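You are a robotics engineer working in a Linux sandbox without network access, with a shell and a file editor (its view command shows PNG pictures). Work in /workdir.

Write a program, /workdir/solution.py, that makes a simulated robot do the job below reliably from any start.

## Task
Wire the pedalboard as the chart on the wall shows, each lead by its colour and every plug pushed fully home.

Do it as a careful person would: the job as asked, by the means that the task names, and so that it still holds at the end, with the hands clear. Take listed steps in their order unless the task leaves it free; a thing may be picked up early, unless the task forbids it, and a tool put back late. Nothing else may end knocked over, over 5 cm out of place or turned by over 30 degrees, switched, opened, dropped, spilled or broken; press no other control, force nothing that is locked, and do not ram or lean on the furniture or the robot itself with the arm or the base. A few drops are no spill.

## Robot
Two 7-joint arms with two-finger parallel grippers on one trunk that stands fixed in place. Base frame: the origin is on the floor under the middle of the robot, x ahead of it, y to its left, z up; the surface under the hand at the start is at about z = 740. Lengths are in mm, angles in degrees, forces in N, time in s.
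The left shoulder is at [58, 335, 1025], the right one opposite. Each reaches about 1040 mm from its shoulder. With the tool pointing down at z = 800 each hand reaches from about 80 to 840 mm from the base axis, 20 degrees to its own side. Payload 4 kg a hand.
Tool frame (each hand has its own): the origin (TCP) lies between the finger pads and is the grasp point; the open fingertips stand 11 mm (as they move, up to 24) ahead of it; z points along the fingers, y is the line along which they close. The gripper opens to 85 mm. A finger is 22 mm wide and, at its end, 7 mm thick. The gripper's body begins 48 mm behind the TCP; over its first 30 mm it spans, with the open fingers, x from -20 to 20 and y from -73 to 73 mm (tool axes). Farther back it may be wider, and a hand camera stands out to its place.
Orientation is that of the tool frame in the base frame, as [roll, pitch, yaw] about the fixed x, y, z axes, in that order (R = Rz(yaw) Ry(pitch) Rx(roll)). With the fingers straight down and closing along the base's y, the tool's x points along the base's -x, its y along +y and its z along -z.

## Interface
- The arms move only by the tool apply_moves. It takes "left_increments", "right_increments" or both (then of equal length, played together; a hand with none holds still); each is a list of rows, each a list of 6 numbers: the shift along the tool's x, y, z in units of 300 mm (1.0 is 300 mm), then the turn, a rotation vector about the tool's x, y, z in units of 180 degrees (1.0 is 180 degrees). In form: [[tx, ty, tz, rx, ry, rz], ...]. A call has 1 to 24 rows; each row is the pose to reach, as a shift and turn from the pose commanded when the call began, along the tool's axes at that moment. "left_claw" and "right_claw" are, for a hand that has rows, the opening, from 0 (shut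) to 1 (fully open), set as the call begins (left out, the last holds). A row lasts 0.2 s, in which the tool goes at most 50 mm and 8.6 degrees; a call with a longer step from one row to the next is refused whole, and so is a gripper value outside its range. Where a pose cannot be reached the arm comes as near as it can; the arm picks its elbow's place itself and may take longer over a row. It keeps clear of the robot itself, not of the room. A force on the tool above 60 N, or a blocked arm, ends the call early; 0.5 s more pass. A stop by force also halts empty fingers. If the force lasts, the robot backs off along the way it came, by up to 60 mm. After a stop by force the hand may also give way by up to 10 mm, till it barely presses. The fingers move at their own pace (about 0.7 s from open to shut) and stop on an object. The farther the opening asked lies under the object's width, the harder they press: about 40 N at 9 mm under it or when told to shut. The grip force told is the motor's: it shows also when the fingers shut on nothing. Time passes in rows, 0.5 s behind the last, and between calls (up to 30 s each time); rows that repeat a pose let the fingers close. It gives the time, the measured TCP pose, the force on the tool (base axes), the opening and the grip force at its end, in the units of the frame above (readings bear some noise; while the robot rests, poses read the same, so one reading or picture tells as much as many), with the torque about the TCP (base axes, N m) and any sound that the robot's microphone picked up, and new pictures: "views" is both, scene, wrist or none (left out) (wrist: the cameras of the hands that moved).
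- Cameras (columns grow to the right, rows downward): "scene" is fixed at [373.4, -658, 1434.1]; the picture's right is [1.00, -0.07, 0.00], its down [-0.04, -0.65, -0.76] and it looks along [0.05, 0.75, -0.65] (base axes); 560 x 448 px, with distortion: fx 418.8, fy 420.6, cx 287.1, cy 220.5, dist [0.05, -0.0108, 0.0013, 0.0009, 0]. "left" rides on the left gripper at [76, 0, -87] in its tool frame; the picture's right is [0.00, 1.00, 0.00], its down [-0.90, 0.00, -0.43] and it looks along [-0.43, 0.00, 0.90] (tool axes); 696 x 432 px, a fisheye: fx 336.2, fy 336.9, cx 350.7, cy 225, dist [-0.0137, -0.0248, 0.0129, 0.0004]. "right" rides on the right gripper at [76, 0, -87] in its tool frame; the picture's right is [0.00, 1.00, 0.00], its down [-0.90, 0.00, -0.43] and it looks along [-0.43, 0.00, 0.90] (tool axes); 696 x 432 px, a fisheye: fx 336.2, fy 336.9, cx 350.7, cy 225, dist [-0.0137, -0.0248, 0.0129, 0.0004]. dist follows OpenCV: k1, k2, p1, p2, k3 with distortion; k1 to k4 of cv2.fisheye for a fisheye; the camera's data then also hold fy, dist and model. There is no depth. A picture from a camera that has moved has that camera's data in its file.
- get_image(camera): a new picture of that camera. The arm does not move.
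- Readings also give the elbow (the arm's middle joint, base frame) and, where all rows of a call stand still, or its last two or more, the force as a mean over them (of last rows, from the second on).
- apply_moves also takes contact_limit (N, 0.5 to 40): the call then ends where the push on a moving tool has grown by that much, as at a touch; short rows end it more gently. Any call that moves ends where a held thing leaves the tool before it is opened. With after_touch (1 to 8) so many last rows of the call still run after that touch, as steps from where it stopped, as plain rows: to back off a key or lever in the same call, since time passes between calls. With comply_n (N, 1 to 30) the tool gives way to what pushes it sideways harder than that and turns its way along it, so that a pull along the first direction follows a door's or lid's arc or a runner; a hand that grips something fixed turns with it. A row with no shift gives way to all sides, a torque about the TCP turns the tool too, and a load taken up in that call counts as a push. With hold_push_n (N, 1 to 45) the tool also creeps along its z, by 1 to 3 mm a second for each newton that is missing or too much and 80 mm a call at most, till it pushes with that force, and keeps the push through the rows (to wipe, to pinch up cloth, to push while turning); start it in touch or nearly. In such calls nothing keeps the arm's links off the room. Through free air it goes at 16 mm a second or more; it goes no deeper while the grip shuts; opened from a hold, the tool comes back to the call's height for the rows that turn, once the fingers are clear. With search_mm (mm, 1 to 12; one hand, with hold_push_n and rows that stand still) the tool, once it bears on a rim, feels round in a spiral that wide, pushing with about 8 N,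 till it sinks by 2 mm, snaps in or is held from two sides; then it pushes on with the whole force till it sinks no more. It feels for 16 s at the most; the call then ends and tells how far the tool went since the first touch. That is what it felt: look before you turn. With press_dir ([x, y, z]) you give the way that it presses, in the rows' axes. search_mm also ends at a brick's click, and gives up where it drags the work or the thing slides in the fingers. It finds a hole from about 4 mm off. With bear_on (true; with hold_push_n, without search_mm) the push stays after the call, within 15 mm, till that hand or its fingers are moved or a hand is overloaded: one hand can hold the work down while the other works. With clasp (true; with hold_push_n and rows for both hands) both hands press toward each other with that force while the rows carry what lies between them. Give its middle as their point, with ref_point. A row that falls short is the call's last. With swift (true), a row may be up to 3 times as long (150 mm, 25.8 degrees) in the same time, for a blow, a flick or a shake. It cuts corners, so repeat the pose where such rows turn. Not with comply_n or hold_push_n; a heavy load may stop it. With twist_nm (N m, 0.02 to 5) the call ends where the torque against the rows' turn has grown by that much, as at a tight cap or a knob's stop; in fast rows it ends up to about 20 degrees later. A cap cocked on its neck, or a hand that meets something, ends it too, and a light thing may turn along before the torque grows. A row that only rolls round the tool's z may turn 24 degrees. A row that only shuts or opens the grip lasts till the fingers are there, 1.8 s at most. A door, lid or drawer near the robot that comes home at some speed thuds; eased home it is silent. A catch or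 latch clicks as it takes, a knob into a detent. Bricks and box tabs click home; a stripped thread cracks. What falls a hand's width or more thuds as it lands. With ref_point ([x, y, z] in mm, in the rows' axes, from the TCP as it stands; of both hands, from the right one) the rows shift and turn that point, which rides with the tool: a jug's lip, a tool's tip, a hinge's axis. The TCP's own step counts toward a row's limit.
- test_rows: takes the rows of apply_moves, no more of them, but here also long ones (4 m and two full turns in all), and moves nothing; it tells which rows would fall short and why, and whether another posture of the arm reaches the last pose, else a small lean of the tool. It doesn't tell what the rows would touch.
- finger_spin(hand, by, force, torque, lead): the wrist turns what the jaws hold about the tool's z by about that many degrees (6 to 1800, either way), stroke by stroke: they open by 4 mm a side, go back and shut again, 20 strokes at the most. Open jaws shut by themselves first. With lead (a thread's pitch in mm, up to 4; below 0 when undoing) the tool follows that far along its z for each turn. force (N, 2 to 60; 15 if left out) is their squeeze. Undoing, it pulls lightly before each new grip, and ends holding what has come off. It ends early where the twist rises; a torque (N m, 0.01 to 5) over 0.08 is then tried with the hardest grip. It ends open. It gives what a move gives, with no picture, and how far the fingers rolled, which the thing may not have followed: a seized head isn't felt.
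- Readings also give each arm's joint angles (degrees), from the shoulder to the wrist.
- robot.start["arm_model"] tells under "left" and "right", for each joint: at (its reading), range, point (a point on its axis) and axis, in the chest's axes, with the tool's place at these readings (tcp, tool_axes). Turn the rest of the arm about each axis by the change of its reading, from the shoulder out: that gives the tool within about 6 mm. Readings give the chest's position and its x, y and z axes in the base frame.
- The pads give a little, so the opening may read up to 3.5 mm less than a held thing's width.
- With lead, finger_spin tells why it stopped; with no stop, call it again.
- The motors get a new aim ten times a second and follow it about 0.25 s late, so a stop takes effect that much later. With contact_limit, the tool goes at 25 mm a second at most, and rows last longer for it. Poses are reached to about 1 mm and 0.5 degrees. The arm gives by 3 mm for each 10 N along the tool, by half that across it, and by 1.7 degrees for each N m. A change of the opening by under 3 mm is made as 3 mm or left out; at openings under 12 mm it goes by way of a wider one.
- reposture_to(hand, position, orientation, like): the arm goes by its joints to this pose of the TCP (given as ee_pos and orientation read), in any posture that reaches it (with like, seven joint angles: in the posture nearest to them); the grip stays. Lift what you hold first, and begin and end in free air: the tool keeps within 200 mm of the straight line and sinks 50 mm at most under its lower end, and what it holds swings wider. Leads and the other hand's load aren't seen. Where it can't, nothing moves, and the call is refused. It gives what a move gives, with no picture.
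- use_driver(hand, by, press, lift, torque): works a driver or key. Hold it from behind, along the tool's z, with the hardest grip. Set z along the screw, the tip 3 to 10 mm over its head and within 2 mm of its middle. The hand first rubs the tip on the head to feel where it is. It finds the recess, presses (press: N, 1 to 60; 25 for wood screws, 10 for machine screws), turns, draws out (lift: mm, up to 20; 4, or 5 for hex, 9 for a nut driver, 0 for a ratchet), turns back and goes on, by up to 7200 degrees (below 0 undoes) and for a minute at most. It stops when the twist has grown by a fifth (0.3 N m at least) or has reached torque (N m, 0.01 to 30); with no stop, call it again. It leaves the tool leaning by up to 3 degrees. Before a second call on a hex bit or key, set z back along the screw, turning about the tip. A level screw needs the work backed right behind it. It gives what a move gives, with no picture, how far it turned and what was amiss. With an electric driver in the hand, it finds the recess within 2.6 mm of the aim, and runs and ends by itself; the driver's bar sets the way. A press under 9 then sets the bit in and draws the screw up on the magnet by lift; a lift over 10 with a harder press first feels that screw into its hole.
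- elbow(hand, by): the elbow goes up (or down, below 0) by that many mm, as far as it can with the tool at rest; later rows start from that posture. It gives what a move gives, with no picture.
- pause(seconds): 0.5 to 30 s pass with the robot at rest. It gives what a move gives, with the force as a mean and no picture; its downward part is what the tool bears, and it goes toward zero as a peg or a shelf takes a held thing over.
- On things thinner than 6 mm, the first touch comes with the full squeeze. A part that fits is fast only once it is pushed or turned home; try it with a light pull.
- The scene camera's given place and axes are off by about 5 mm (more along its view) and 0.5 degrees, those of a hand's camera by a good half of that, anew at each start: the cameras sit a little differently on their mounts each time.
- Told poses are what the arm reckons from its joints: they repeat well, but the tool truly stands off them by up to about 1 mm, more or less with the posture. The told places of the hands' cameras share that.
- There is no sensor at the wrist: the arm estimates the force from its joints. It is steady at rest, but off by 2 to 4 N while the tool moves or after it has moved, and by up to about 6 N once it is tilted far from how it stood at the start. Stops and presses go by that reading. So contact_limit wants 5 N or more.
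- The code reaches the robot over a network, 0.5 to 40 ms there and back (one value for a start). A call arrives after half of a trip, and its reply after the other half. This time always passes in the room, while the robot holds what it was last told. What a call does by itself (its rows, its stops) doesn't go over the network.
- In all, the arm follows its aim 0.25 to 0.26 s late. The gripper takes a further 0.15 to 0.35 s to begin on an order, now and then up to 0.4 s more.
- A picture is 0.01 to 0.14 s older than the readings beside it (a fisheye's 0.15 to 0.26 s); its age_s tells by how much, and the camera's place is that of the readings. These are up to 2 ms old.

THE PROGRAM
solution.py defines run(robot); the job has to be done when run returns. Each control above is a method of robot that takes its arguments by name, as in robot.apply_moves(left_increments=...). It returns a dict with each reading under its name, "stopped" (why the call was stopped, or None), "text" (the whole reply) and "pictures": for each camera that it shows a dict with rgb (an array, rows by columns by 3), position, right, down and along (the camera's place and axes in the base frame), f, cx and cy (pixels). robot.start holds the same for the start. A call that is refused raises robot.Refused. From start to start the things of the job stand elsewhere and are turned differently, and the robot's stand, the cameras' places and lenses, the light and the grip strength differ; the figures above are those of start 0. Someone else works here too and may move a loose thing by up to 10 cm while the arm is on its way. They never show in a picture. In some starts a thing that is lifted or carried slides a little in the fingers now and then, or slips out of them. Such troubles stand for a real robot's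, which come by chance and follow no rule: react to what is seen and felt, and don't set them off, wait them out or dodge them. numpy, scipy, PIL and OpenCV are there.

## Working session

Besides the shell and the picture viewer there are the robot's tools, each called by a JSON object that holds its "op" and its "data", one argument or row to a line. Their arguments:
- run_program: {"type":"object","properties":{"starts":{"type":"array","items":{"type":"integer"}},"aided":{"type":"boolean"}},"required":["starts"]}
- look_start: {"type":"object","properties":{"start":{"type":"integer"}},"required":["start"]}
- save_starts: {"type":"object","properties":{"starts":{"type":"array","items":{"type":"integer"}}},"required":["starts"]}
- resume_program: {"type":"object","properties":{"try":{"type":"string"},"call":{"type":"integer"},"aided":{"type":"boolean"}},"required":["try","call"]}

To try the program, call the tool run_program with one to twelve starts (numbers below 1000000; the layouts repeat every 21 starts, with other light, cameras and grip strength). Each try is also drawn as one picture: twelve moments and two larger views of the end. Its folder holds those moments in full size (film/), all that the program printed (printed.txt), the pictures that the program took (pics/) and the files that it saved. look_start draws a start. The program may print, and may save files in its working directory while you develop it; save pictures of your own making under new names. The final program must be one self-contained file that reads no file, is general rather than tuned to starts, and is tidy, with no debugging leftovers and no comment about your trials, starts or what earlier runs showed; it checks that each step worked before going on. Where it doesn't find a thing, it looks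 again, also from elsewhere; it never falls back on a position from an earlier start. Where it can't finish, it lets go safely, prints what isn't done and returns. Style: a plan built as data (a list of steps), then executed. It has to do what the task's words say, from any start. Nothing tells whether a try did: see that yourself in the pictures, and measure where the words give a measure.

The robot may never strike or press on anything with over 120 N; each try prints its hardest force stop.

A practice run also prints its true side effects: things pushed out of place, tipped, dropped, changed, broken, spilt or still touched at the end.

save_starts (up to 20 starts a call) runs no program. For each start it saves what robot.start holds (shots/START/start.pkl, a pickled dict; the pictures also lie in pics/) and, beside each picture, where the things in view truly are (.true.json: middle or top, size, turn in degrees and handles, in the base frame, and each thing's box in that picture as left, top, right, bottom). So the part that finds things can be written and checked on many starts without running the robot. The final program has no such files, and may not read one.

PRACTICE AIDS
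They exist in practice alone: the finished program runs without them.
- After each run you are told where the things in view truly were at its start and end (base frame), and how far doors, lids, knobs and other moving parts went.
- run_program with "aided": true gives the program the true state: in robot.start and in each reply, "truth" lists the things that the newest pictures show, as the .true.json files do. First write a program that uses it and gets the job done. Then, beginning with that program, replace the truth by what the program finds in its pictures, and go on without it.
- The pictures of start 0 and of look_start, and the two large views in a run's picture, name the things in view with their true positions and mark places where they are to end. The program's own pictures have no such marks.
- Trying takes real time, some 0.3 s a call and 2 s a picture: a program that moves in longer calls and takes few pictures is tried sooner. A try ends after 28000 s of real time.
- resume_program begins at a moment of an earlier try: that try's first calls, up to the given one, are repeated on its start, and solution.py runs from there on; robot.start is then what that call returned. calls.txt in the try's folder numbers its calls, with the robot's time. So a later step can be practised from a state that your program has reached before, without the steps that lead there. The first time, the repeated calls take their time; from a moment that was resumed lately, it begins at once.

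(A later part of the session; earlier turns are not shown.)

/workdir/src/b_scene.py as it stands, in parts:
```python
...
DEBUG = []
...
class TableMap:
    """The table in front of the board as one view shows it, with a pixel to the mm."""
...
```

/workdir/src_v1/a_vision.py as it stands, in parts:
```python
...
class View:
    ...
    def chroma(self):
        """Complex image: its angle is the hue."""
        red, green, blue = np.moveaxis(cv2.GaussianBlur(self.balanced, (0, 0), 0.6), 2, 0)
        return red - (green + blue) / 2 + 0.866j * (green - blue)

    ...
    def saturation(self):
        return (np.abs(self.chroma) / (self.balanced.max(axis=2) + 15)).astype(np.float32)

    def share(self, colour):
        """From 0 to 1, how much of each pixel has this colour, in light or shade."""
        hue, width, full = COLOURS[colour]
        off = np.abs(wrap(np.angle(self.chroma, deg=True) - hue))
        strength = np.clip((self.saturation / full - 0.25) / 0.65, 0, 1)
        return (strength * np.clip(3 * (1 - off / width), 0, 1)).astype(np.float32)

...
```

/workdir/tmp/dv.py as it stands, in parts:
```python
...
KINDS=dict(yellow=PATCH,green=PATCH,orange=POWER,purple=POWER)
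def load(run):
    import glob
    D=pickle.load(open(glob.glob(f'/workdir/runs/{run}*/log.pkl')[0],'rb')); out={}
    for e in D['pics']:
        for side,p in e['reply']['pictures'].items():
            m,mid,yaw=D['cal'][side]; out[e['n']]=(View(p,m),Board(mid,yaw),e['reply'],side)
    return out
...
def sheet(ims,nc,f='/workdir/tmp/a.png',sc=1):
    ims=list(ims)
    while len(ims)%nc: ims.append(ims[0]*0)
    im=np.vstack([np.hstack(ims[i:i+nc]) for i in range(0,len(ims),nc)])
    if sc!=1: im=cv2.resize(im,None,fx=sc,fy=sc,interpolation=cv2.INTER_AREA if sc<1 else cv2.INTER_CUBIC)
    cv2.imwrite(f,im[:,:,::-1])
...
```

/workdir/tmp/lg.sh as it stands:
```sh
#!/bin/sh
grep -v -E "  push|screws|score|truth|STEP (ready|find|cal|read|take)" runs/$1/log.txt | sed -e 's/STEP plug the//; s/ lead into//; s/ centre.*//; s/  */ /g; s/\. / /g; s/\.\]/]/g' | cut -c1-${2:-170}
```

{"op": "run_program", "data": {
  "starts": [1,2,7,11,12,13,14,15,16,17,18,19],
  "aided": true
}}

```text
start 1: the program ran to its end; ended at 436 s after 212 calls; force stops 0; side effects: none; picture: runs/015_start1/film.png
truly, at the start (base frame, mm): yellow patch lead middle [379.0, 117.0, 746.0]; yellow patch plug middle [462.0, 189.0, 747.0], turned -53.0 degrees; yellow patch plug middle [492.0, 147.0, 747.0], turned -53.0 degrees; green patch lead middle [291.0, -69.0, 743.0]; green patch plug middle [397.0, -26.0, 747.0], turned -81.0 degrees; green patch plug middle [405.0, -77.0, 747.0], turned -81.0 degrees; orange power lead middle [309.0, 92.0, 743.0]; orange power plug middle [414.0, 89.0, 746.0], turned -107.0 degrees; orange power plug middle [399.0, 39.0, 746.0], turned -107.0 degrees; purple power lead middle [398.0, -196.0, 743.0]; purple power plug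 middle [491.0, -150.0, 746.0], turned -78.0 degrees; purple power plug middle [502.0, -200.0, 746.0], turned -78.0 degrees; knurled bushing nut middle [271.0, -315.0, 755.0], turned -90.0 degrees; knurled bushing nut middle [271.0, -355.0, 755.0], turned -90.0 degrees; bushing holder middle [271.0, -375.0, 747.0], turned -90.0 degrees; knurled bushing nut middle [271.0, -395.0, 755.0], turned -90.0 degrees
truly, at the end (base frame, mm): yellow patch lead middle [428.0, 146.0, 765.0]; yellow patch plug middle [535.0, 157.0, 783.0], turned -90.0 degrees; yellow patch plug middle [535.0, 106.0, 783.0], turned -90.0 degrees; green patch lead middle [434.0, -43.0, 764.0]; green patch plug middle [535.0, 40.0, 783.0], turned -90.0 degrees; green patch plug middle [535.0, -126.0, 783.0], turned -90.0 degrees; orange power lead middle [430.0, 29.0, 764.0]; orange power plug middle [528.0, 73.0, 783.0], turned -90.0 degrees; orange power plug middle [528.0, -11.0, 783.0], turned -90.0 degrees; purple power lead middle [430.0, -116.0, 764.0]; purple power plug middle [528.0, -75.0, 783.0], turned -90.0 degrees; purple power plug middle [528.0, -159.0, 783.0], turned -90.0 degrees; knurled bushing nut middle [271.0, -435.0, 755.0], turned -90.0 degrees; knurled bushing nut middle [271.0, -395.0, 755.0], turned -90.0 degrees; ukulele neck middle [369.0, -535.0, 752.0], turned -90.0 degrees; knurled bushing nut middle [271.0, -355.0, 755.0], turned -90.0 degrees
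truly, parts that move: door lever turns from 0 (shut) to 40 (open) degrees: -0 at the start, -0 to -0 on the way, -0 at the end
The pedalboard is wired.

start 2: the program ran to its end; ended at 703 s after 338 calls; force stops 0; side effects: none; picture: runs/015_start2/film.png
truly, at the start (base frame, mm): yellow patch lead middle [351.0, 137.0, 743.0]; yellow patch plug middle [451.0, 193.0, 747.0], turned -74.0 degrees; yellow patch plug middle [465.0, 143.0, 747.0], turned -74.0 degrees; green patch lead middle [371.0, -19.0, 745.0]; green patch plug middle [482.0, 0.0, 747.0], turned -94.0 degrees; green patch plug middle [478.0, -52.0, 747.0], turned -94.0 degrees; orange power lead middle [265.0, -25.0, 743.0]; orange power plug middle [365.0, 6.0, 746.0], turned -87.0 degrees; orange power plug middle [367.0, -46.0, 746.0], turned -87.0 degrees; purple power lead middle [405.0, -264.0, 743.0]; purple power plug middle [483.0, -206.0, 746.0], turned -56.0 degrees; purple power plug middle [512.0, -249.0, 746.0], turned -56.0 degrees; knurled bushing nut middle [271.0, -315.0, 755.0], turned -90.0 degrees; knurled bushing nut middle [271.0, -355.0, 755.0], turned -90.0 degrees; bushing holder middle [271.0, -375.0, 747.0], turned -90.0 degrees; knurled bushing nut middle [271.0, -395.0, 755.0], turned -90.0 degrees
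truly, at the end (base frame, mm): yellow patch lead middle [426.0, 131.0, 764.0]; yellow patch plug middle [535.0, 157.0, 783.0], turned -90.0 degrees; yellow patch plug middle [535.0, 106.0, 783.0], turned -90.0 degrees; green patch lead middle [435.0, -49.0, 766.0]; green patch plug middle [535.0, 40.0, 783.0], turned -90.0 degrees; green patch plug middle [535.0, -126.0, 783.0], turned -90.0 degrees; orange power lead middle [430.0, 36.0, 762.0]; orange power plug middle [528.0, 73.0, 783.0], turned -90.0 degrees; orange power plug middle [528.0, -11.0, 783.0], turned -90.0 degrees; purple power lead middle [433.0, -101.0, 762.0]; purple power plug middle [527.0, -76.0, 783.0], turned -87.0 degrees; purple power plug middle [528.0, -159.0, 783.0], turned -90.0 degrees; knurled bushing nut middle [271.0, -435.0, 755.0], turned -90.0 degrees; knurled bushing nut middle [271.0, -395.0, 755.0], turned -90.0 degrees; ukulele neck middle [369.0, -535.0, 752.0], turned -90.0 degrees; knurled bushing nut middle [271.0, -355.0, 755.0], turned -90.0 degrees
truly, parts that move: door lever turns from 0 (shut) to 40 (open) degrees: -0 at the start, -0 to -0 on the way, -0 at the end
plug the orange lead into FUZZ DC: the fingers have not got the plug alone
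plug the orange lead into FUZZ DC: the fingers have not got the plug alone
plug the orange lead into POWER 9V: the right hand did not get through: None
The pedalboard is wired.

start 7: the program ran to its end; ended at 339 s after 157 calls; force stops 0; side effects: none; picture: runs/015_start7/film.png
truly, at the start (base frame, mm): yellow patch lead middle [446.0, 164.0, 743.0]; yellow patch plug middle [559.0, 177.0, 747.0], turned -98.0 degrees; yellow patch plug middle [554.0, 125.0, 747.0], turned -97.0 degrees; green patch lead middle [444.0, -42.0, 743.0]; green patch plug middle [545.0, -44.0, 747.0], turned -87.0 degrees; green patch plug middle [547.0, -96.0, 747.0], turned -87.0 degrees; orange power lead middle [356.0, 179.0, 744.0]; orange power plug middle [454.0, 151.0, 746.0], turned -119.0 degrees; orange power plug middle [433.0, 106.0, 746.0], turned -121.0 degrees; purple power lead middle [301.0, -48.0, 743.0]; purple power plug middle [405.0, -53.0, 746.0], turned -107.0 degrees; purple power plug middle [390.0, -102.0, 746.0], turned -107.0 degrees; knurled bushing nut middle [321.0, -265.0, 755.0], turned -90.0 degrees; knurled bushing nut middle [321.0, -305.0, 755.0], turned -90.0 degrees; bushing holder middle [321.0, -325.0, 747.0], turned -90.0 degrees; knurled bushing nut middle [321.0, -345.0, 755.0], turned -90.0 degrees
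truly, at the end (base frame, mm): yellow patch lead middle [448.0, 205.0, 754.0]; yellow patch plug middle [585.0, 207.0, 783.0], turned -90.0 degrees; yellow patch plug middle [503.0, 120.0, 747.0], turned -115.0 degrees; green patch lead middle [488.0, 18.0, 763.0]; green patch plug middle [585.0, 90.0, 783.0], turned -90.0 degrees; green patch plug middle [585.0, -76.0, 783.0], turned -90.0 degrees; orange power lead middle [354.0, 182.0, 744.0]; orange power plug middle [455.0, 166.0, 746.0], turned -121.0 degrees; orange power plug middle [433.0, 106.0, 746.0], turned -118.0 degrees; purple power lead middle [480.0, -66.0, 764.0]; purple power plug middle [578.0, -25.0, 783.0], turned -90.0 degrees; purple power plug middle [578.0, -109.0, 783.0], turned -90.0 degrees; knurled bushing nut middle [321.0, -385.0, 755.0], turned -90.0 degrees; ukulele neck middle [419.0, -484.0, 752.0], turned -90.0 degrees; white string guide middle [330.0, -450.0, 746.0], turned -90.0 degrees; knurled bushing nut middle [321.0, -345.0, 755.0], turned -90.0 degrees
plug the yellow lead into FUZZ IN: the yellow plug is no longer where it was seen
plug the yellow lead into FUZZ IN: the yellow plug is no longer where it was seen
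plug the yellow lead into FUZZ IN: the yellow plug is no longer where it was seen
plug the yellow lead into FUZZ IN: the yellow plug is no longer where it was seen
plug the yellow lead into FUZZ IN: the yellow plug is no longer where it was seen
dev abort

start 11: the program ran to its end; ended at 436 s after 200 calls; force stops 0; side effects: none; picture: runs/015_start11/film.png
truly, at the start (base frame, mm): yellow patch lead middle [313.0, 283.0, 743.0]; yellow patch plug middle [411.0, 340.0, 747.0], turned -73.0 degrees; yellow patch plug middle [427.0, 290.0, 747.0], turned -73.0 degrees; green patch lead middle [300.0, 75.0, 743.0]; green patch plug middle [413.0, 64.0, 747.0], turned -109.0 degrees; green patch plug middle [396.0, 15.0, 747.0], turned -109.0 degrees; orange power lead middle [282.0, 173.0, 743.0]; orange power plug middle [387.0, 168.0, 746.0], turned -108.0 degrees; orange power plug middle [371.0, 118.0, 746.0], turned -108.0 degrees; purple power lead middle [376.0, -169.0, 743.0]; purple power plug middle [464.0, -118.0, 746.0], turned -70.0 degrees; purple power plug middle [482.0, -167.0, 746.0], turned -70.0 degrees; knurled bushing nut middle [271.0, -215.0, 755.0], turned -90.0 degrees; knurled bushing nut middle [271.0, -255.0, 755.0], turned -90.0 degrees; bushing holder middle [271.0, -275.0, 747.0], turned -90.0 degrees; knurled bushing nut middle [271.0, -295.0, 755.0], turned -90.0 degrees
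truly, at the end (base frame, mm): yellow patch lead middle [426.0, 231.0, 764.0]; yellow patch plug middle [535.0, 257.0, 783.0], turned -90.0 degrees; yellow patch plug middle [535.0, 206.0, 783.0], turned -90.0 degrees; green patch lead middle [434.0, 58.0, 766.0]; green patch plug middle [535.0, 140.0, 783.0], turned -90.0 degrees; green patch plug middle [535.0, -26.0, 783.0], turned -90.0 degrees; orange power lead middle [430.0, 130.0, 763.0]; orange power plug middle [528.0, 173.0, 783.0], turned -90.0 degrees; orange power plug middle [528.0, 89.0, 783.0], turned -90.0 degrees; purple power lead middle [430.0, -10.0, 764.0]; purple power plug middle [528.0, 25.0, 783.0], turned -90.0 degrees; purple power plug middle [528.0, -59.0, 783.0], turned -90.0 degrees; ukulele neck middle [369.0, -434.0, 752.0], turned -90.0 degrees; bass tuner middle [281.0, -463.0, 765.0], turned -90.0 degrees; white string guide middle [280.0, -400.0, 746.0], turned -90.0 degrees; knurled bushing nut middle [271.0, -335.0, 755.0], turned -90.0 degrees
The pedalboard is wired.

start 12: the program ran to its end; ended at 425 s after 210 calls; force stops 0; side effects: none; picture: runs/015_start12/film.png
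truly, at the start (base frame, mm): yellow patch lead middle [269.0, 190.0, 743.0]; yellow patch plug middle [383.0, 193.0, 747.0], turned -101.0 degrees; yellow patch plug middle [373.0, 142.0, 747.0], turned -101.0 degrees; green patch lead middle [403.0, 14.0, 743.0]; green patch plug middle [517.0, -6.0, 747.0], turned -122.0 degrees; green patch plug middle [490.0, -51.0, 747.0], turned -122.0 degrees; orange power lead middle [332.0, 86.0, 743.0]; orange power plug middle [436.0, 94.0, 746.0], turned -100.0 degrees; orange power plug middle [427.0, 43.0, 746.0], turned -100.0 degrees; purple power lead middle [275.0, -214.0, 743.0]; purple power plug middle [354.0, -146.0, 746.0], turned -64.0 degrees; purple power plug middle [377.0, -193.0, 746.0], turned -64.0 degrees; knurled bushing nut middle [271.0, -315.0, 755.0], turned -90.0 degrees; knurled bushing nut middle [271.0, -355.0, 755.0], turned -90.0 degrees; bushing holder middle [271.0, -375.0, 747.0], turned -90.0 degrees; knurled bushing nut middle [271.0, -395.0, 755.0], turned -90.0 degrees
truly, at the end (base frame, mm): yellow patch lead middle [426.0, 134.0, 764.0]; yellow patch plug middle [535.0, 157.0, 783.0], turned -90.0 degrees; yellow patch plug middle [535.0, 106.0, 783.0], turned -90.0 degrees; green patch lead middle [434.0, -50.0, 767.0]; green patch plug middle [535.0, 40.0, 783.0], turned -90.0 degrees; green patch plug middle [535.0, -126.0, 783.0], turned -90.0 degrees; orange power lead middle [429.0, 30.0, 766.0]; orange power plug middle [528.0, 73.0, 783.0], turned -89.0 degrees; orange power plug middle [528.0, -11.0, 783.0], turned -90.0 degrees; purple power lead middle [430.0, -117.0, 764.0]; purple power plug middle [528.0, -75.0, 783.0], turned -90.0 degrees; purple power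 plug middle [528.0, -159.0, 783.0], turned -90.0 degrees; knurled bushing nut middle [271.0, -435.0, 755.0], turned -90.0 degrees; knurled bushing nut middle [271.0, -395.0, 755.0], turned -90.0 degrees; ukulele neck middle [369.0, -534.0, 752.0], turned -90.0 degrees; knurled bushing nut middle [271.0, -355.0, 755.0], turned -90.0 degrees
truly, parts that move: door lever turns from 0 (shut) to 40 (open) degrees: -0 at the start, -0 to -0 on the way, -0 at the end
The pedalboard is wired.

start 13: the program ran to its end; ended at 455 s after 222 calls; force stops 0; side effects: none; picture: runs/015_start13/film.png
truly, at the start (base frame, mm): yellow patch lead middle [446.0, 116.0, 743.0]; yellow patch plug middle [559.0, 130.0, 747.0], turned -96.0 degrees; yellow patch plug middle [554.0, 78.0, 747.0], turned -96.0 degrees; green patch lead middle [333.0, -73.0, 743.0]; green patch plug middle [446.0, -76.0, 747.0], turned -105.0 degrees; green patch plug middle [433.0, -127.0, 747.0], turned -105.0 degrees; orange power lead middle [332.0, 12.0, 743.0]; orange power plug middle [424.0, 63.0, 746.0], turned -75.0 degrees; orange power plug middle [437.0, 13.0, 746.0], turned -75.0 degrees; purple power lead middle [469.0, -184.0, 743.0]; purple power plug middle [554.0, -125.0, 746.0], turned -70.0 degrees; purple power plug middle [572.0, -174.0, 746.0], turned -70.0 degrees; knurled bushing nut middle [321.0, -365.0, 755.0], turned -90.0 degrees; knurled bushing nut middle [321.0, -405.0, 755.0], turned -90.0 degrees; bushing holder middle [321.0, -425.0, 747.0], turned -90.0 degrees; knurled bushing nut middle [321.0, -445.0, 755.0], turned -90.0 degrees
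truly, at the end (base frame, mm): yellow patch lead middle [476.0, 82.0, 764.0]; yellow patch plug middle [585.0, 107.0, 783.0], turned -90.0 degrees; yellow patch plug middle [585.0, 56.0, 783.0], turned -90.0 degrees; green patch lead middle [484.0, -92.0, 766.0]; green patch plug middle [585.0, -10.0, 783.0], turned -90.0 degrees; green patch plug middle [585.0, -176.0, 783.0], turned -90.0 degrees; orange power lead middle [480.0, -20.0, 764.0]; orange power plug middle [578.0, 23.0, 783.0], turned -90.0 degrees; orange power plug middle [578.0, -61.0, 783.0], turned -90.0 degrees; purple power lead middle [480.0, -167.0, 763.0]; purple power plug middle [578.0, -125.0, 783.0], turned -90.0 degrees; purple power plug middle [578.0, -209.0, 783.0], turned -90.0 degrees; knurled bushing nut middle [321.0, -405.0, 755.0], turned -90.0 degrees; knurled bushing nut middle [321.0, -445.0, 755.0], turned -90.0 degrees; knurled bushing nut middle [321.0, -365.0, 755.0], turned -90.0 degrees; knurled bushing nut middle [321.0, -485.0, 755.0], turned -90.0 degrees
The pedalboard is wired.

start 14: the program ran to its end; ended at 501 s after 239 calls; force stops 0; side effects: none; picture: runs/015_start14/film.png
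truly, at the start (base frame, mm): yellow patch lead middle [396.0, 139.0, 743.0]; yellow patch plug middle [477.0, 217.0, 747.0], turned -63.0 degrees; yellow patch plug middle [505.0, 173.0, 747.0], turned -59.0 degrees; green patch lead middle [354.0, -33.0, 743.0]; green patch plug middle [467.0, -22.0, 747.0], turned -98.0 degrees; green patch plug middle [460.0, -74.0, 747.0], turned -98.0 degrees; orange power lead middle [335.0, 104.0, 744.0]; orange power plug middle [434.0, 76.0, 746.0], turned -120.0 degrees; orange power plug middle [409.0, 28.0, 746.0], turned -123.0 degrees; purple power lead middle [379.0, -112.0, 743.0]; purple power plug middle [484.0, -114.0, 746.0], turned -106.0 degrees; purple power plug middle [470.0, -164.0, 746.0], turned -106.0 degrees; knurled bushing nut middle [271.0, -315.0, 755.0], turned -90.0 degrees; knurled bushing nut middle [271.0, -355.0, 755.0], turned -90.0 degrees; bushing holder middle [271.0, -375.0, 747.0], turned -90.0 degrees; knurled bushing nut middle [271.0, -395.0, 755.0], turned -90.0 degrees
truly, at the end (base frame, mm): yellow patch lead middle [426.0, 131.0, 764.0]; yellow patch plug middle [535.0, 157.0, 783.0], turned -90.0 degrees; yellow patch plug middle [535.0, 106.0, 783.0], turned -90.0 degrees; green patch lead middle [433.0, -42.0, 768.0]; green patch plug middle [535.0, 40.0, 783.0], turned -90.0 degrees; green patch plug middle [535.0, -126.0, 783.0], turned -90.0 degrees; orange power lead middle [430.0, 31.0, 764.0]; orange power plug middle [528.0, 73.0, 783.0], turned -90.0 degrees; orange power plug middle [528.0, -11.0, 783.0], turned -90.0 degrees; purple power lead middle [430.0, -116.0, 763.0]; purple power plug middle [528.0, -75.0, 783.0], turned -90.0 degrees; purple power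 plug middle [528.0, -159.0, 783.0], turned -90.0 degrees; knurled bushing nut middle [271.0, -435.0, 755.0], turned -90.0 degrees; knurled bushing nut middle [271.0, -395.0, 755.0], turned -90.0 degrees; ukulele neck middle [369.0, -534.0, 752.0], turned -90.0 degrees; knurled bushing nut middle [271.0, -355.0, 755.0], turned -90.0 degrees
truly, parts that move: door lever turns from 0 (shut) to 40 (open) degrees: -0 at the start, -0 to -0 on the way, -0 at the end
The pedalboard is wired.

start 15: the program ran to its end; ended at 138 s after 54 calls; force stops 0; side effects: none; picture: runs/015_start15/film.png
truly, at the start (base frame, mm): yellow patch lead middle [354.0, 215.0, 743.0]; yellow patch plug middle [468.0, 200.0, 747.0], turned -111.0 degrees; yellow patch plug middle [449.0, 151.0, 747.0], turned -111.0 degrees; green patch lead middle [278.0, -68.0, 743.0]; green patch plug middle [387.0, -35.0, 747.0], turned -86.0 degrees; green patch plug middle [390.0, -87.0, 747.0], turned -86.0 degrees; orange power lead middle [307.0, 66.0, 744.0]; orange power plug middle [413.0, 62.0, 746.0], turned -104.0 degrees; orange power plug middle [395.0, 12.0, 746.0], turned -110.0 degrees; purple power lead middle [391.0, 6.0, 743.0]; purple power plug middle [492.0, -22.0, 746.0], turned -120.0 degrees; purple power plug middle [466.0, -67.0, 746.0], turned -120.0 degrees; knurled bushing nut middle [271.0, -315.0, 755.0], turned -90.0 degrees; knurled bushing nut middle [271.0, -355.0, 755.0], turned -90.0 degrees; bushing holder middle [271.0, -375.0, 747.0], turned -90.0 degrees; knurled bushing nut middle [271.0, -395.0, 755.0], turned -90.0 degrees
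truly, at the end (base frame, mm): yellow patch lead middle [354.0, 215.0, 743.0]; yellow patch plug middle [468.0, 200.0, 747.0], turned -111.0 degrees; yellow patch plug middle [449.0, 151.0, 747.0], turned -111.0 degrees; green patch lead middle [282.0, -74.0, 743.0]; green patch plug middle [387.0, -89.0, 751.0], turned -112.0 degrees; green patch plug middle [391.0, -105.0, 747.0], turned -98.0 degrees; orange power lead middle [314.0, 43.0, 743.0]; orange power plug middle [413.0, 62.0, 746.0], turned -105.0 degrees; orange power plug middle [406.0, -31.0, 747.0], turned -117.0 degrees; purple power lead middle [432.0, -70.0, 752.0]; purple power plug middle [518.0, -11.0, 746.0], turned -101.0 degrees; purple power plug middle [528.0, -159.0, 783.0], turned -90.0 degrees; knurled bushing nut middle [271.0, -315.0, 755.0], turned -90.0 degrees; knurled bushing nut middle [271.0, -355.0, 755.0], turned -90.0 degrees
truly, parts that move: door lever turns from 0 (shut) to 40 (open) degrees: -0 at the start, -0 to -0 on the way, -0 at the end
plug the purple lead into POWER 18V: the purple plug is no longer where it was seen
plug the purple lead into POWER 18V: the purple plug is no longer where it was seen
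plug the purple lead into POWER 18V: the purple plug is no longer where it was seen
plug the purple lead into POWER 18V: the purple plug is no longer where it was seen
plug the purple lead into POWER 18V: the purple plug is no longer where it was seen
dev abort

start 16: the program ran to its end; ended at 500 s after 255 calls; force stops 0; side effects: none; picture: runs/015_start16/film.png
truly, at the start (base frame, mm): yellow patch lead middle [262.0, 131.0, 743.0]; yellow patch plug middle [374.0, 151.0, 747.0], turned -93.0 degrees; yellow patch plug middle [372.0, 99.0, 747.0], turned -93.0 degrees; green patch lead middle [404.0, -235.0, 743.0]; green patch plug middle [497.0, -168.0, 747.0], turned -67.0 degrees; green patch plug middle [517.0, -216.0, 747.0], turned -67.0 degrees; orange power lead middle [378.0, 113.0, 743.0]; orange power plug middle [480.0, 136.0, 746.0], turned -92.0 degrees; orange power plug middle [478.0, 84.0, 746.0], turned -92.0 degrees; purple power lead middle [339.0, -98.0, 743.0]; purple power plug middle [441.0, -117.0, 746.0], turned -115.0 degrees; purple power plug middle [419.0, -164.0, 746.0], turned -115.0 degrees; knurled bushing nut middle [271.0, -365.0, 755.0], turned -90.0 degrees; knurled bushing nut middle [271.0, -405.0, 755.0], turned -90.0 degrees; knurled bushing nut middle [271.0, -445.0, 755.0], turned -90.0 degrees; bushing holder middle [271.0, -425.0, 747.0], turned -90.0 degrees
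truly, at the end (base frame, mm): yellow patch lead middle [426.0, 81.0, 763.0]; yellow patch plug middle [535.0, 107.0, 783.0], turned -90.0 degrees; yellow patch plug middle [535.0, 56.0, 783.0], turned -90.0 degrees; green patch lead middle [435.0, -92.0, 762.0]; green patch plug middle [535.0, -10.0, 783.0], turned -90.0 degrees; green patch plug middle [535.0, -176.0, 783.0], turned -90.0 degrees; orange power lead middle [430.0, -18.0, 763.0]; orange power plug middle [528.0, 23.0, 783.0], turned -90.0 degrees; orange power plug middle [528.0, -61.0, 783.0], turned -90.0 degrees; purple power lead middle [459.0, -162.0, 775.0]; purple power plug middle [528.0, -125.0, 783.0], turned -90.0 degrees; purple power plug middle [525.0, -209.0, 783.0], turned -89.0 degrees; knurled bushing nut middle [271.0, -405.0, 755.0], turned -90.0 degrees; knurled bushing nut middle [271.0, -445.0, 755.0], turned -90.0 degrees; knurled bushing nut middle [271.0, -365.0, 755.0], turned -90.0 degrees; knurled bushing nut middle [271.0, -485.0, 755.0], turned -90.0 degrees
truly, parts that move: door lever turns from 0 (shut) to 40 (open) degrees: -0 at the start, -0 to -0 on the way, -0 at the end
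plug the green lead into ECHO IN: the plug is not home in ECHO IN
The pedalboard is wired.

start 17: the program ran to its end; ended at 405 s after 198 calls; force stops 0; side effects: none; picture: runs/015_start17/film.png
truly, at the start (base frame, mm): yellow patch lead middle [289.0, 264.0, 742.0]; yellow patch plug middle [391.0, 213.0, 747.0], turned -130.0 degrees; yellow patch plug middle [358.0, 173.0, 747.0], turned -130.0 degrees; green patch lead middle [324.0, -54.0, 743.0]; green patch plug middle [425.0, -2.0, 747.0], turned -76.0 degrees; green patch plug middle [438.0, -52.0, 747.0], turned -76.0 degrees; orange power lead middle [360.0, 131.0, 743.0]; orange power plug middle [465.0, 139.0, 746.0], turned -104.0 degrees; orange power plug middle [453.0, 88.0, 746.0], turned -104.0 degrees; purple power lead middle [315.0, -150.0, 743.0]; purple power plug middle [405.0, -97.0, 746.0], turned -74.0 degrees; purple power plug middle [419.0, -147.0, 746.0], turned -74.0 degrees; knurled bushing nut middle [271.0, -315.0, 755.0], turned -90.0 degrees; knurled bushing nut middle [271.0, -355.0, 755.0], turned -90.0 degrees; bushing holder middle [271.0, -375.0, 747.0], turned -90.0 degrees; knurled bushing nut middle [271.0, -395.0, 755.0], turned -90.0 degrees
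truly, at the end (base frame, mm): yellow patch lead middle [426.0, 133.0, 763.0]; yellow patch plug middle [535.0, 157.0, 783.0], turned -90.0 degrees; yellow patch plug middle [535.0, 106.0, 783.0], turned -90.0 degrees; green patch lead middle [434.0, -44.0, 766.0]; green patch plug middle [535.0, 40.0, 783.0], turned -90.0 degrees; green patch plug middle [535.0, -126.0, 783.0], turned -90.0 degrees; orange power lead middle [430.0, 25.0, 764.0]; orange power plug middle [528.0, 73.0, 783.0], turned -90.0 degrees; orange power plug middle [528.0, -11.0, 783.0], turned -90.0 degrees; purple power lead middle [430.0, -117.0, 763.0]; purple power plug middle [528.0, -75.0, 783.0], turned -90.0 degrees; purple power plug middle [528.0, -159.0, 783.0], turned -90.0 degrees; knurled bushing nut middle [271.0, -435.0, 755.0], turned -90.0 degrees; knurled bushing nut middle [271.0, -395.0, 755.0], turned -90.0 degrees; ukulele neck middle [369.0, -535.0, 752.0], turned -90.0 degrees; knurled bushing nut middle [271.0, -355.0, 755.0], turned -90.0 degrees
truly, parts that move: door lever turns from 0 (shut) to 40 (open) degrees: -0 at the start, -0 to -0 on the way, -0 at the end
The pedalboard is wired.

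start 18: the program ran to its end; ended at 401 s after 195 calls; force stops 0; side effects: none; picture: runs/015_start18/film.png
truly, at the start (base frame, mm): yellow patch lead middle [369.0, 67.0, 743.0]; yellow patch plug middle [475.0, 110.0, 747.0], turned -81.0 degrees; yellow patch plug middle [482.0, 59.0, 747.0], turned -84.0 degrees; green patch lead middle [399.0, -172.0, 743.0]; green patch plug middle [505.0, -130.0, 747.0], turned -81.0 degrees; green patch plug middle [513.0, -181.0, 747.0], turned -81.0 degrees; orange power lead middle [332.0, 19.0, 744.0]; orange power plug middle [431.0, 6.0, 746.0], turned -112.0 degrees; orange power plug middle [423.0, -41.0, 746.0], turned -114.0 degrees; purple power lead middle [354.0, -328.0, 743.0]; purple power plug middle [438.0, -266.0, 746.0], turned -68.0 degrees; purple power plug middle [457.0, -314.0, 746.0], turned -68.0 degrees; knurled bushing nut middle [321.0, -415.0, 755.0], turned -90.0 degrees; knurled bushing nut middle [321.0, -455.0, 755.0], turned -90.0 degrees; bushing holder middle [321.0, -475.0, 747.0], turned -90.0 degrees; knurled bushing nut middle [321.0, -495.0, 755.0], turned -90.0 degrees
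truly, at the end (base frame, mm): yellow patch lead middle [476.0, 31.0, 764.0]; yellow patch plug middle [585.0, 57.0, 783.0], turned -90.0 degrees; yellow patch plug middle [585.0, 6.0, 783.0], turned -90.0 degrees; green patch lead middle [485.0, -142.0, 763.0]; green patch plug middle [585.0, -60.0, 783.0], turned -90.0 degrees; green patch plug middle [585.0, -226.0, 783.0], turned -90.0 degrees; orange power lead middle [480.0, -70.0, 764.0]; orange power plug middle [578.0, -27.0, 783.0], turned -90.0 degrees; orange power plug middle [578.0, -111.0, 783.0], turned -90.0 degrees; purple power lead middle [480.0, -216.0, 763.0]; purple power plug middle [578.0, -175.0, 783.0], turned -90.0 degrees; purple power plug middle [578.0, -259.0, 783.0], turned -90.0 degrees; knurled bushing nut middle [321.0, -415.0, 755.0], turned -90.0 degrees; knurled bushing nut middle [321.0, -455.0, 755.0], turned -90.0 degrees; knurled bushing nut middle [321.0, -495.0, 755.0], turned -90.0 degrees; bushing holder middle [321.0, -475.0, 747.0], turned -90.0 degrees
truly, parts that move: door lever turns from 0 (shut) to 40 (open) degrees: -0 at the start, -0 to -0 on the way, -0 at the end
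The pedalboard is wired.

start 19: the program ran to its end; ended at 520 s after 250 calls; force stops 0; side effects: none; picture: runs/015_start19/film.png
truly, at the start (base frame, mm): yellow patch lead middle [382.0, 92.0, 743.0]; yellow patch plug middle [485.0, 142.0, 747.0], turned -77.0 degrees; yellow patch plug middle [496.0, 92.0, 747.0], turned -77.0 degrees; green patch lead middle [272.0, -75.0, 743.0]; green patch plug middle [366.0, -10.0, 747.0], turned -68.0 degrees; green patch plug middle [385.0, -59.0, 747.0], turned -68.0 degrees; orange power lead middle [373.0, -10.0, 743.0]; orange power plug middle [476.0, 10.0, 746.0], turned -93.0 degrees; orange power plug middle [473.0, -42.0, 746.0], turned -93.0 degrees; purple power lead middle [363.0, -144.0, 743.0]; purple power plug middle [465.0, -125.0, 746.0], turned -95.0 degrees; purple power plug middle [461.0, -177.0, 746.0], turned -95.0 degrees; knurled bushing nut middle [271.0, -315.0, 755.0], turned -90.0 degrees; knurled bushing nut middle [271.0, -355.0, 755.0], turned -90.0 degrees; bushing holder middle [271.0, -375.0, 747.0], turned -90.0 degrees; knurled bushing nut middle [271.0, -395.0, 755.0], turned -90.0 degrees
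truly, at the end (base frame, mm): yellow patch lead middle [426.0, 134.0, 764.0]; yellow patch plug middle [535.0, 157.0, 783.0], turned -90.0 degrees; yellow patch plug middle [535.0, 106.0, 783.0], turned -90.0 degrees; green patch lead middle [433.0, -44.0, 767.0]; green patch plug middle [535.0, 40.0, 783.0], turned -90.0 degrees; green patch plug middle [535.0, -126.0, 783.0], turned -90.0 degrees; orange power lead middle [430.0, 36.0, 763.0]; orange power plug middle [528.0, 73.0, 783.0], turned -90.0 degrees; orange power plug middle [528.0, -10.0, 783.0], turned -92.0 degrees; purple power lead middle [430.0, -117.0, 763.0]; purple power plug middle [528.0, -75.0, 783.0], turned -90.0 degrees; purple power plug middle [528.0, -159.0, 783.0], turned -90.0 degrees; knurled bushing nut middle [271.0, -435.0, 755.0], turned -90.0 degrees; knurled bushing nut middle [271.0, -395.0, 755.0], turned -90.0 degrees; ukulele neck middle [369.0, -534.0, 752.0], turned -90.0 degrees; knurled bushing nut middle [271.0, -355.0, 755.0], turned -90.0 degrees
truly, parts that move: door lever turns from 0 (shut) to 40 (open) degrees: -0 at the start, -0 to -0 on the way, -0 at the end
plug the green lead into FUZZ OUT: the fingers met something on the way down
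plug the green lead into FUZZ OUT: the fingers have not got the plug alone
plug the green lead into FUZZ OUT: the fingers have not got the plug alone
The pedalboard is wired.
```

```bash
cd /workdir && tmp/lg.sh 015_start7 150 | tail -22; echo ------; tmp/lg.sh 015_start15 150; echo -----; tmp/lg.sh 015_start16 150
```

```text
[99 224s] took 0.22 11.6
[102 232s] lineup [ 3.5 17.9 0 ] -> [ 3.5 17.9 1.5] aside -0.2
[113 250s] gap ECHO DC -0.1
[113 250s] yellow BOOST OUT
[116 260s] grasp body cost 0.0 0 landing [0 0] 24.0 plug [548.7 179 ] -8.22 left False
[119 267s] took -0.15 13.7
[122 276s] lineup [ 2 16.6 0 ] -> [ 2 17.6 0.5] aside -0.51
[137 298s] gap BOOST OUT -0.67
[137 298s] yellow FUZZ IN
[139 303s] grasp cable cost 0.0 0 landing [-28 0.3] 16.0 plug [540 124.9] -7.93 left False
[142 310s] took 6.8
[145 314s] !! stopped in row 2 (left hand): the force on the tool changed by as much as was asked; the commanded pose now lies on the row's line, as f
[149 320s] SETBACK the yellow plug is no longer where it was seen
[149 320s] yellow FUZZ IN
[151 325s] SETBACK the yellow plug is no longer where it was seen
[151 325s] yellow FUZZ IN
[153 330s] SETBACK the yellow plug is no longer where it was seen
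[153 330s] yellow FUZZ IN
[155 334s] SETBACK the yellow plug is no longer where it was seen
[155 334s] yellow FUZZ IN
[157 339s] SETBACK the yellow plug is no longer where it was seen
[157 339s] END real 461.28 {'left': (array([-0.2, 1.4, 1.8, -0.1, -0 , 0.1]), array([589.3, 66.4, 783.5]), np.float64(0.06061131855424275)), 'right': 
------
[24 71s] purple ECHO DC
[27 80s] grasp body cost 0.0 0 landing [0 0] 22.0 plug [466.5 -67 ] -30.41 right False
[30 87s] took 0.34 12.0
[33 95s] lineup [ 3.5 18 0 ] -> [ 2.8 18.3 0 ] aside 0.0
[44 113s] gap ECHO DC -0.41
[44 113s] purple POWER 18V
[46 118s] SETBACK the purple plug is no longer where it was seen
[46 118s] purple POWER 18V
[48 123s] SETBACK the purple plug is no longer where it was seen
[48 123s] purple POWER 18V
[50 128s] SETBACK the purple plug is no longer where it was seen
[50 128s] purple POWER 18V
[52 133s] SETBACK the purple plug is no longer where it was seen
[52 133s] purple POWER 18V
[54 138s] SETBACK the purple plug is no longer where it was seen
[54 138s] END real 181.44 {'left': (array([-0.3, 1.6, 3.4, -0.2, -0 , -0.3]), array([539.3, 16.3, 783.3]), np.float64(0.18116825661140865)), 'right': 
-----
[24 69s] purple ECHO DC
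[27 77s] grasp body cost 0.0 0 landing [0 0] 22.0 plug [ 419.6 -164.2] -25.04 right False
[30 84s] took 0.25 11.8
[33 93s] lineup [ 3.5 17.9 0 ] -> [ 2.8 18.2 0 ] aside 0.0
[44 110s] gap ECHO DC -0.32
[44 110s] purple POWER 18V
[46 116s] grasp body cost 0.0 0 landing [0 0] 22.0 plug [ 456.4 -108.9] 36.75 right False
[49 122s] took 0.25 11.5
[52 129s] lineup [ 3.5 17.9 0 ] -> [ 3.2 18.2 -0.5] aside 0.92
[63 147s] gap POWER 18V -0.16
[63 147s] green FUZZ OUT
[65 151s] grasp cable cost 9.62 0 landing [-43 0.5] 13.0 plug [ 487.8 -172.7] 22.58 right False
[68 158s] took 3.3
[75 170s] grasp cable cost 15.0 0 landing [-62.8 -3.4] 13.0 plug [ 443.6 -186.1] 28.27 right False
[77 175s] !! stopped in row 14 (right hand): the force on the tool changed by as much as was asked; the commanded pose now lies on the row's line, as 
[78 176s] took 3.3
[85 188s] grasp body cost 15.21 0 landing [-16 -0] 24.0 plug [ 392.3 -213.6] 34.8 right False
[87 194s] !! stopped in row 14 (right hand): the force on the tool changed by as much as was asked; the commanded pose now lies on the row's line, as 
[90 198s] took 0.05 13.7
[93 207s] lineup [ 2 16.7 0 ] -> [ 1.8 17.7 -0.5] aside -0.06
[108 229s] gap FUZZ OUT -0.41
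[108 229s] green ECHO IN
[110 235s] grasp body cost 27.07 0 landing [16 -0] 22.0 plug [ 441.6 -217.4] -64.01 right False
[115 244s] took -0.05 13.7
[118 252s] lineup [ 2 16.6 0 ] -> [ 1 16.9 0.5] aside -0.33
[134 274s] lineup [ 1 16.9 0.5] -> [-0.6 16.9 0.5] aside -0.07
[152 300s] gap ECHO IN 3.48
[152 300s] SETBACK the plug is not home in ECHO IN
[152 300s] green ECHO IN
[153 302s] gap ECHO IN 3.4
[163 315s] gap ECHO IN 0.31
[163 315s] orange POWER 9V
[166 324s] grasp body cost 0.0 0 landing [0 0] 22.0 plug [477.5 84.4] -2.05 left False
[169 331s] took 0.05 11.8
[172 339s] lineup [ 3.5 17.8 0 ] -> [ 2.2 19 -0.5] aside -0.33
[183 359s] gap POWER 9V 0.01
[183 359s] orange FUZZ DC
[186 369s] grasp body cost 0.0 0 landing [0 0] 22.0 plug [479.7 136.7] 32.49 left False
[189 376s] took -0.05 11.5
[192 384s] lineup [ 3.5 17.7 0 ] -> [ 2.5 18.7 0 ] aside -0.64
[203 401s] gap FUZZ DC -0.39
[203 401s] yellow FUZZ IN
[205 405s] grasp body cost 22.29 0 landing [16 0] 22.0 plug [385.7 -11 ] -30.38 left False
[210 416s] took -0.15 13.7
[213 423s] lineup [ 2 16.6 0 ] -> [-2.5 17.1 -0.5] aside -1.13
[228 445s] gap FUZZ IN -0.43
[228 445s] yellow BOOST OUT
[230 450s] grasp body cost 0.0 0 landing [0 0.5] 23.0 plug [379 162.8] 69.2 left False
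[233 457s] took 0.25 13.7
[236 465s] lineup [ 2 17 0] -> [ 1.2 17.7 0.5] aside -1.39
[251 487s] gap BOOST OUT -0.78
[252 489s] gap BOOST OUT -0.66
[252 489s] gap FUZZ IN -0.63
[252 489s] gap FUZZ DC -0.61
[252 489s] gap FUZZ OUT -0.47
[254 496s] gap POWER 9V -0.56
[254 496s] gap POWER 18V -0.44
[254 496s] gap ECHO IN -0.08
[254 496s] gap ECHO DC 1.73
[255 500s] END real 756.24 {'left': (array([-1.2, -0.2, 4.8, 0 , -0.1, -0.1]), array([539.1, -34.1, 783.7]), np.float64(0.12444077959551844)), 'right'
```

```bash
cd /workdir && cat tmp/dv.py; python tmp/dv.py 015_start15 45 46 && cp tmp/a.png tmp/b.png && python tmp/dv.py 015_start7 148 149 && cp tmp/a.png tmp/c.png;  sed -n '/green lead into ECHO IN/,/orange/p' runs/015_start16/log.txt | cut -c1-170
```

```text
import pickle,json,time,sys
for f in 'a_vision','b_scene': exec(open(f'/workdir/src/{f}.py').read())
np.set_printoptions(suppress=True,precision=2,linewidth=200)
KINDS=dict(yellow=PATCH,green=PATCH,orange=POWER,purple=POWER)
def load(run):
    import glob
    D=pickle.load(open(glob.glob(f'/workdir/runs/{run}*/log.pkl')[0],'rb')); out={}
    for e in D['pics']:
        for side,p in e['reply']['pictures'].items():
            m,mid,yaw=D['cal'][side]; out[e['n']]=(View(p,m),Board(mid,yaw),e['reply'],side)
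    return out
def overlay(v,b,n,det=True):
    im=np.ascontiguousarray((255*(v.picture['rgb']/255.)**.75).astype(np.uint8))
    if det:
        t=TableMap(v,b,KINDS)
        for c,ps in t.plugs.items():
            for p in ps:
                a,z=v.project(np.array([p.tail,p.tip])).astype(int).tolist()
                cv2.circle(im,z,3,(255,0,0),1); cv2.circle(im,a,2,(0,255,255),1)
                for h,_ in t.cable_behind(p): cv2.circle(im,v.project(h).astype(int).tolist(),1,(255,255,255),-1)
    im=np.ascontiguousarray(im[::-1,::-1]); cv2.putText(im,str(n),(5,22),0,.8,(255,255,0),2)
    return im
def sheet(ims,nc,f='/workdir/tmp/a.png',sc=1):
    ims=list(ims)
    while len(ims)%nc: ims.append(ims[0]*0)
    im=np.vstack([np.hstack(ims[i:i+nc]) for i in range(0,len(ims),nc)])
    if sc!=1: im=cv2.resize(im,None,fx=sc,fy=sc,interpolation=cv2.INTER_AREA if sc<1 else cv2.INTER_CUBIC)
    cv2.imwrite(f,im[:,:,::-1])
if __name__=='__main__':
    P=load(sys.argv[1]); ns=[int(a) for a in sys.argv[2:]]
    if not ns: print(list(P))
    else:
        ns=[max(k for k in P if k<=n) for n in ns]
        sheet([overlay(*P[n][:2],n) for n in ns],2 if len(ns)<=4 else 3,sc=1 if len(ns)<=4 else .75)
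[108 229s] STEP plug the green lead into ECHO IN
[110 235s] grasp body cost 27.07 0 landing [16. -0.] 22.0 plug [ 441.6 -217.4] -64.01 right False
[115 244s] took -0.05 13.7
[117 248s]    truth green  [ 11.4  -0.5 -17.1] 0.0 90
[118 252s] screws 0.83 -1.0 0.0
[118 252s] score 27.08
[118 252s] lineup [ 2.  16.6  0. ] -> [ 1.  16.9  0.5] aside -0.33 centre [ 11.   -0.  -16.8] hole [-0.   0.2 -0.2]
[120 256s]   push 22.0 gap 22.9 F 0  [ 0.3 -0.5]
[121 257s]   push 18.0 gap 20.1 F 1.3  [ 0.2 -0.4]
[122 258s]   push 14.0 gap 15.7 F 1.4  [ 0.4 -0.1]
[123 259s]   push 10.0 gap 13.2 F 2.4  [ 0.3 -0.3]
[124 260s]   push 6.0 gap 11.9 F 7.4  [ 0.3 -0.4]
[125 261s]   push 2.0 gap 11.4 F 13.9  [ 0.2 -0.2]
[126 262s]   push -2.0 gap 4.4 F 9.2  [-0.1 -0.4]
[127 264s]   push -6.0 gap 3.9 F 15.4  [-0.1 -0.3]
[128 265s]   push -10.0 gap 3.3 F 21.9  [ 0.4 -0.3]
[129 266s]   push -14.0 gap 2.8 F 26.8  [ 0.4 -0.8]
[130 267s]   push -18.0 gap 1.7 F 31.7  [ 0.1 -1.4]
[131 268s]   push -22.0 gap -0.4 F 34.5  [ 0.2 -1.7]
[133 272s]    truth green  [  9.1  -0.3 -17.3] 0.0 89
[134 274s] screws 0.49 -1.5 0.0
[134 274s] lineup [ 1.  16.9  0.5] -> [-0.6 16.9  0.5] aside -0.07 centre [  9.3   0.  -16.9] hole [-0.   0.3 -0.1]
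[136 277s]   push 22.0 gap 23.3 F 1.2  [-0.2 -1.6]
[137 278s]   push 18.0 gap 20.0 F 3.2  [-0.1 -1.2]
[138 279s]   push 14.0 gap 18.5 F 6.8  [ 0.  -1.1]
[139 280s]   push 10.0 gap 14.2 F 6.5  [ 0.  -1.4]
[140 281s]   push 6.0 gap 12.8 F 11.4  [ 0.  -1.3]
[141 282s]   push 2.0 gap 12.7 F 20.3  [ 0.1 -1.2]
[142 284s]   push -2.0 gap 9.6 F 21.7  [ 0.  -1.7]
[143 285s]   push -6.0 gap 8.9 F 26.3  [ 0.1 -1.6]
[144 286s]   push -10.0 gap 2.1 F 20.6  [ 0.2 -2. ]
[145 287s]   push -14.0 gap 1.4 F 27.2  [ 0.1 -2.1]
[146 288s]   push -18.0 gap 1.0 F 32.4  [ 0.1 -2.1]
[147 289s]   push -22.0 gap 0.4 F 38.5  [ 0.2 -2. ]
[152 300s] gap ECHO IN 3.48
[152 300s] SETBACK the plug is not home in ECHO IN
[152 300s] STEP plug the green lead into ECHO IN
[153 302s] gap ECHO IN 3.4
[157 308s]   push -0.6 gap 3.4 F 7.0  [-0.   0.3]
[158 309s]   push -4.6 gap 0.1 F 10.0 snap [-0.   0.1]
[159 310s]   push -8.6 gap -0.0 F 16.7  [-0.   0.1]
[163 315s] gap ECHO IN 0.31
[163 315s] STEP plug the orange lead into POWER 9V
```

View /workdir/tmp/b.png

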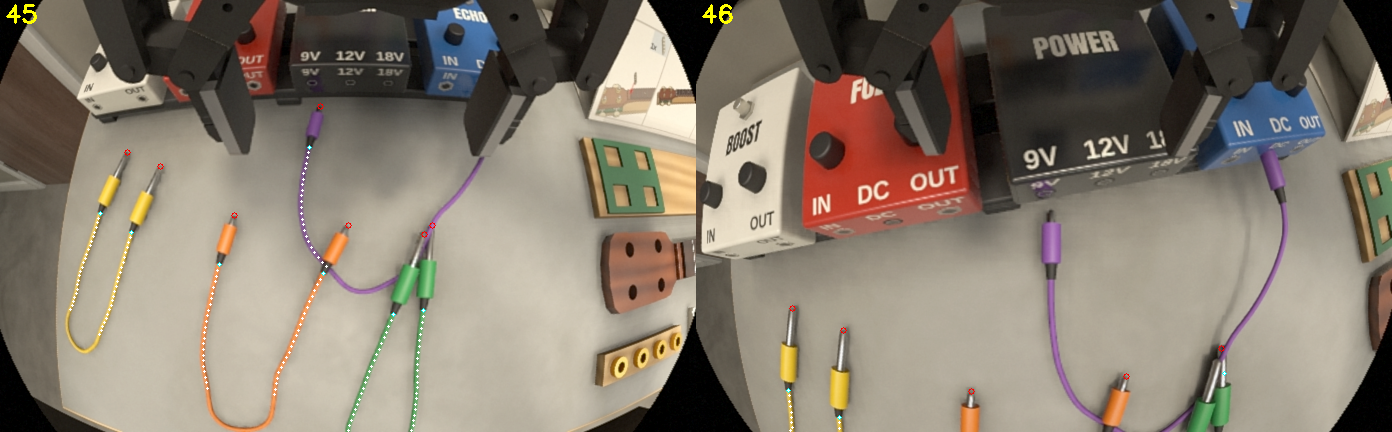

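View /workdir/tmp/c.png

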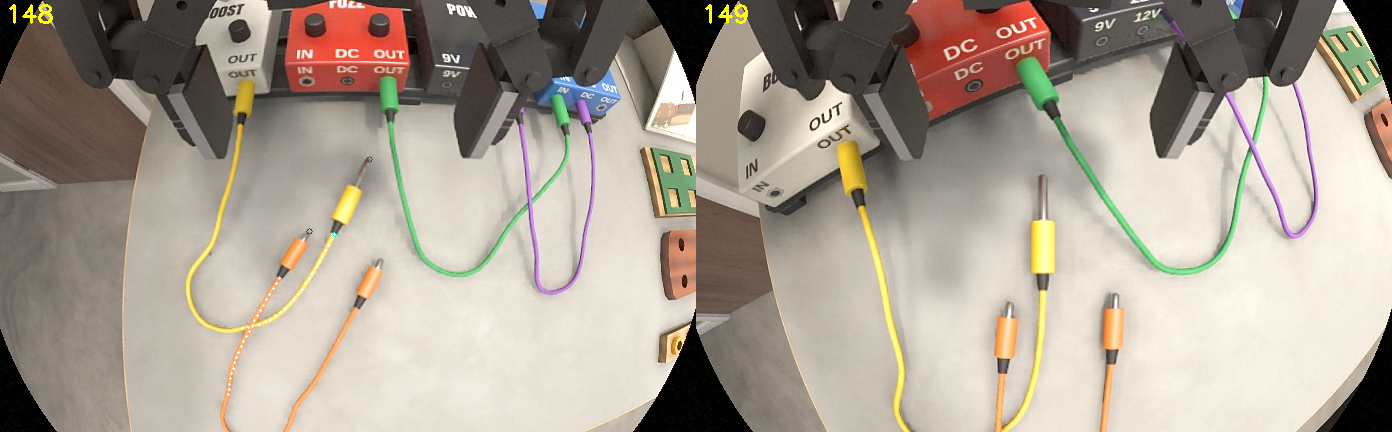

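```bash
cd /workdir && cat > tmp/t9.py <<'EOF'
import sys
exec(open('/workdir/tmp/dv.py').read().split("if __name__")[0])
FAINT=0.3
ims=[]
for a in sys.argv[1:]:
    if '_' in a: P=load(a); continue
    v,b,r,s=P[int(a)]; DEBUG.clear()
    t=TableMap(v,b,KINDS)
    for p,sc,f in DEBUG: print(a,p.colour,p.middle[:2],round(sc,2),np.array(f))
    im=np.dstack([t.shares['yellow']+t.shares['orange']*.6+t.shares['purple']*.5,t.shares['yellow']+t.shares['green']+t.shares['orange']*.3,t.shares['purple']+0.3*t.usable])
    ims.append((np.clip(im,0,1)*255).astype(np.uint8)[:,::-1])
    for c in KINDS:
        m=v.share(c)>.3
        if m.any(): print(c,'hue',np.percentile(np.angle(v.chroma[m],deg=True),[10,50,90]),'sat',np.percentile(v.saturation[m],[10,50,90]))
sheet(ims,2)
EOF
python tmp/t9.py 015_start7 148 149 015_start15 45 46
```

```text
148 yellow [493.36 124.7 ] 1.59 [0.71 0.   0.   1.   0.96 0.98]
148 orange [454.17 166.39] 1.64 [0.74 0.   0.   0.99 1.   1.  ]
yellow hue [46.35 50.46 59.95] sat [0.34 0.5  0.68]
green hue [130.07 134.34 136.1 ] sat [0.25 0.36 0.5 ]
orange hue [14.78 17.46 28.12] sat [0.25 0.34 0.49]
purple hue [-89.71 -86.86 -83.9 ] sat [0.21 0.36 0.43]
yellow hue [46.07 53.47 64.14] sat [0.35 0.53 0.71]
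green hue [128.9  134.39 135.82] sat [0.26 0.42 0.51]
orange hue [14.8  21.85 31.83] sat [0.25 0.4  0.58]
purple hue [-89.23 -86.74 -82.04] sat [0.21 0.36 0.44]
45 yellow [440.16 156.06] 1.69 [0.97 0.07 0.03 0.94 0.82 1.  ]
45 yellow [458.49 205.03] 1.37 [0.99 0.3  0.1  0.97 0.63 1.  ]
45 green [376.72 -85.67] 1.51 [0.85 0.23 0.01 1.   1.   1.  ]
45 green [ 380.97 -104.1 ] 1.5 [0.93 0.28 0.   1.   0.95 0.89]
45 orange [406.64 -30.46] 1.84 [0.99 0.04 0.   1.   1.   1.  ]
45 orange [413.2   62.28] 1.83 [0.94 0.   0.   0.98 1.   1.  ]
45 purple [517.97 -10.41] 1.69 [0.99 0.   0.   1.   1.   0.33]
yellow hue [43.57 47.03 50.61] sat [0.33 0.48 0.64]
green hue [128.17 133.29 138.76] sat [0.24 0.3  0.47]
orange hue [13.87 20.22 31.71] sat [0.25 0.37 0.57]
purple hue [-91.05 -88.19 -84.45] sat [0.2  0.35 0.41]
46 yellow [440.13 155.79] 1.83 [0.99 0.   0.   0.94 0.87 1.  ]
46 yellow [458.41 204.84] 1.61 [0.99 0.1  0.05 0.82 0.72 1.  ]
46 green [ 380.   -104.96] 1.28 [0.96 0.28 0.   1.   0.   1.  ]
46 green [382.39 -89.99] 1.03 [0.87 0.4  0.   1.   0.   0.9 ]
46 orange [406.16 -30.82] 1.53 [0.97 0.03 0.   0.97 0.   1.  ]
46 orange [413.69  61.9 ] 1.38 [0.78 0.   0.   1.   0.   1.  ]
46 purple [508.1  -12.71] 0.74 [0.46 0.12 0.03 0.42 0.   1.  ]
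yellow hue [45.6  48.66 49.5 ] sat [0.38 0.58 0.71]
green hue [127.7  134.01 140.86] sat [0.23 0.29 0.49]
orange hue [15.56 21.93 32.11] sat [0.28 0.4  0.67]
purple hue [-91.22 -87.89 -84.02] sat [0.22 0.39 0.44]
```

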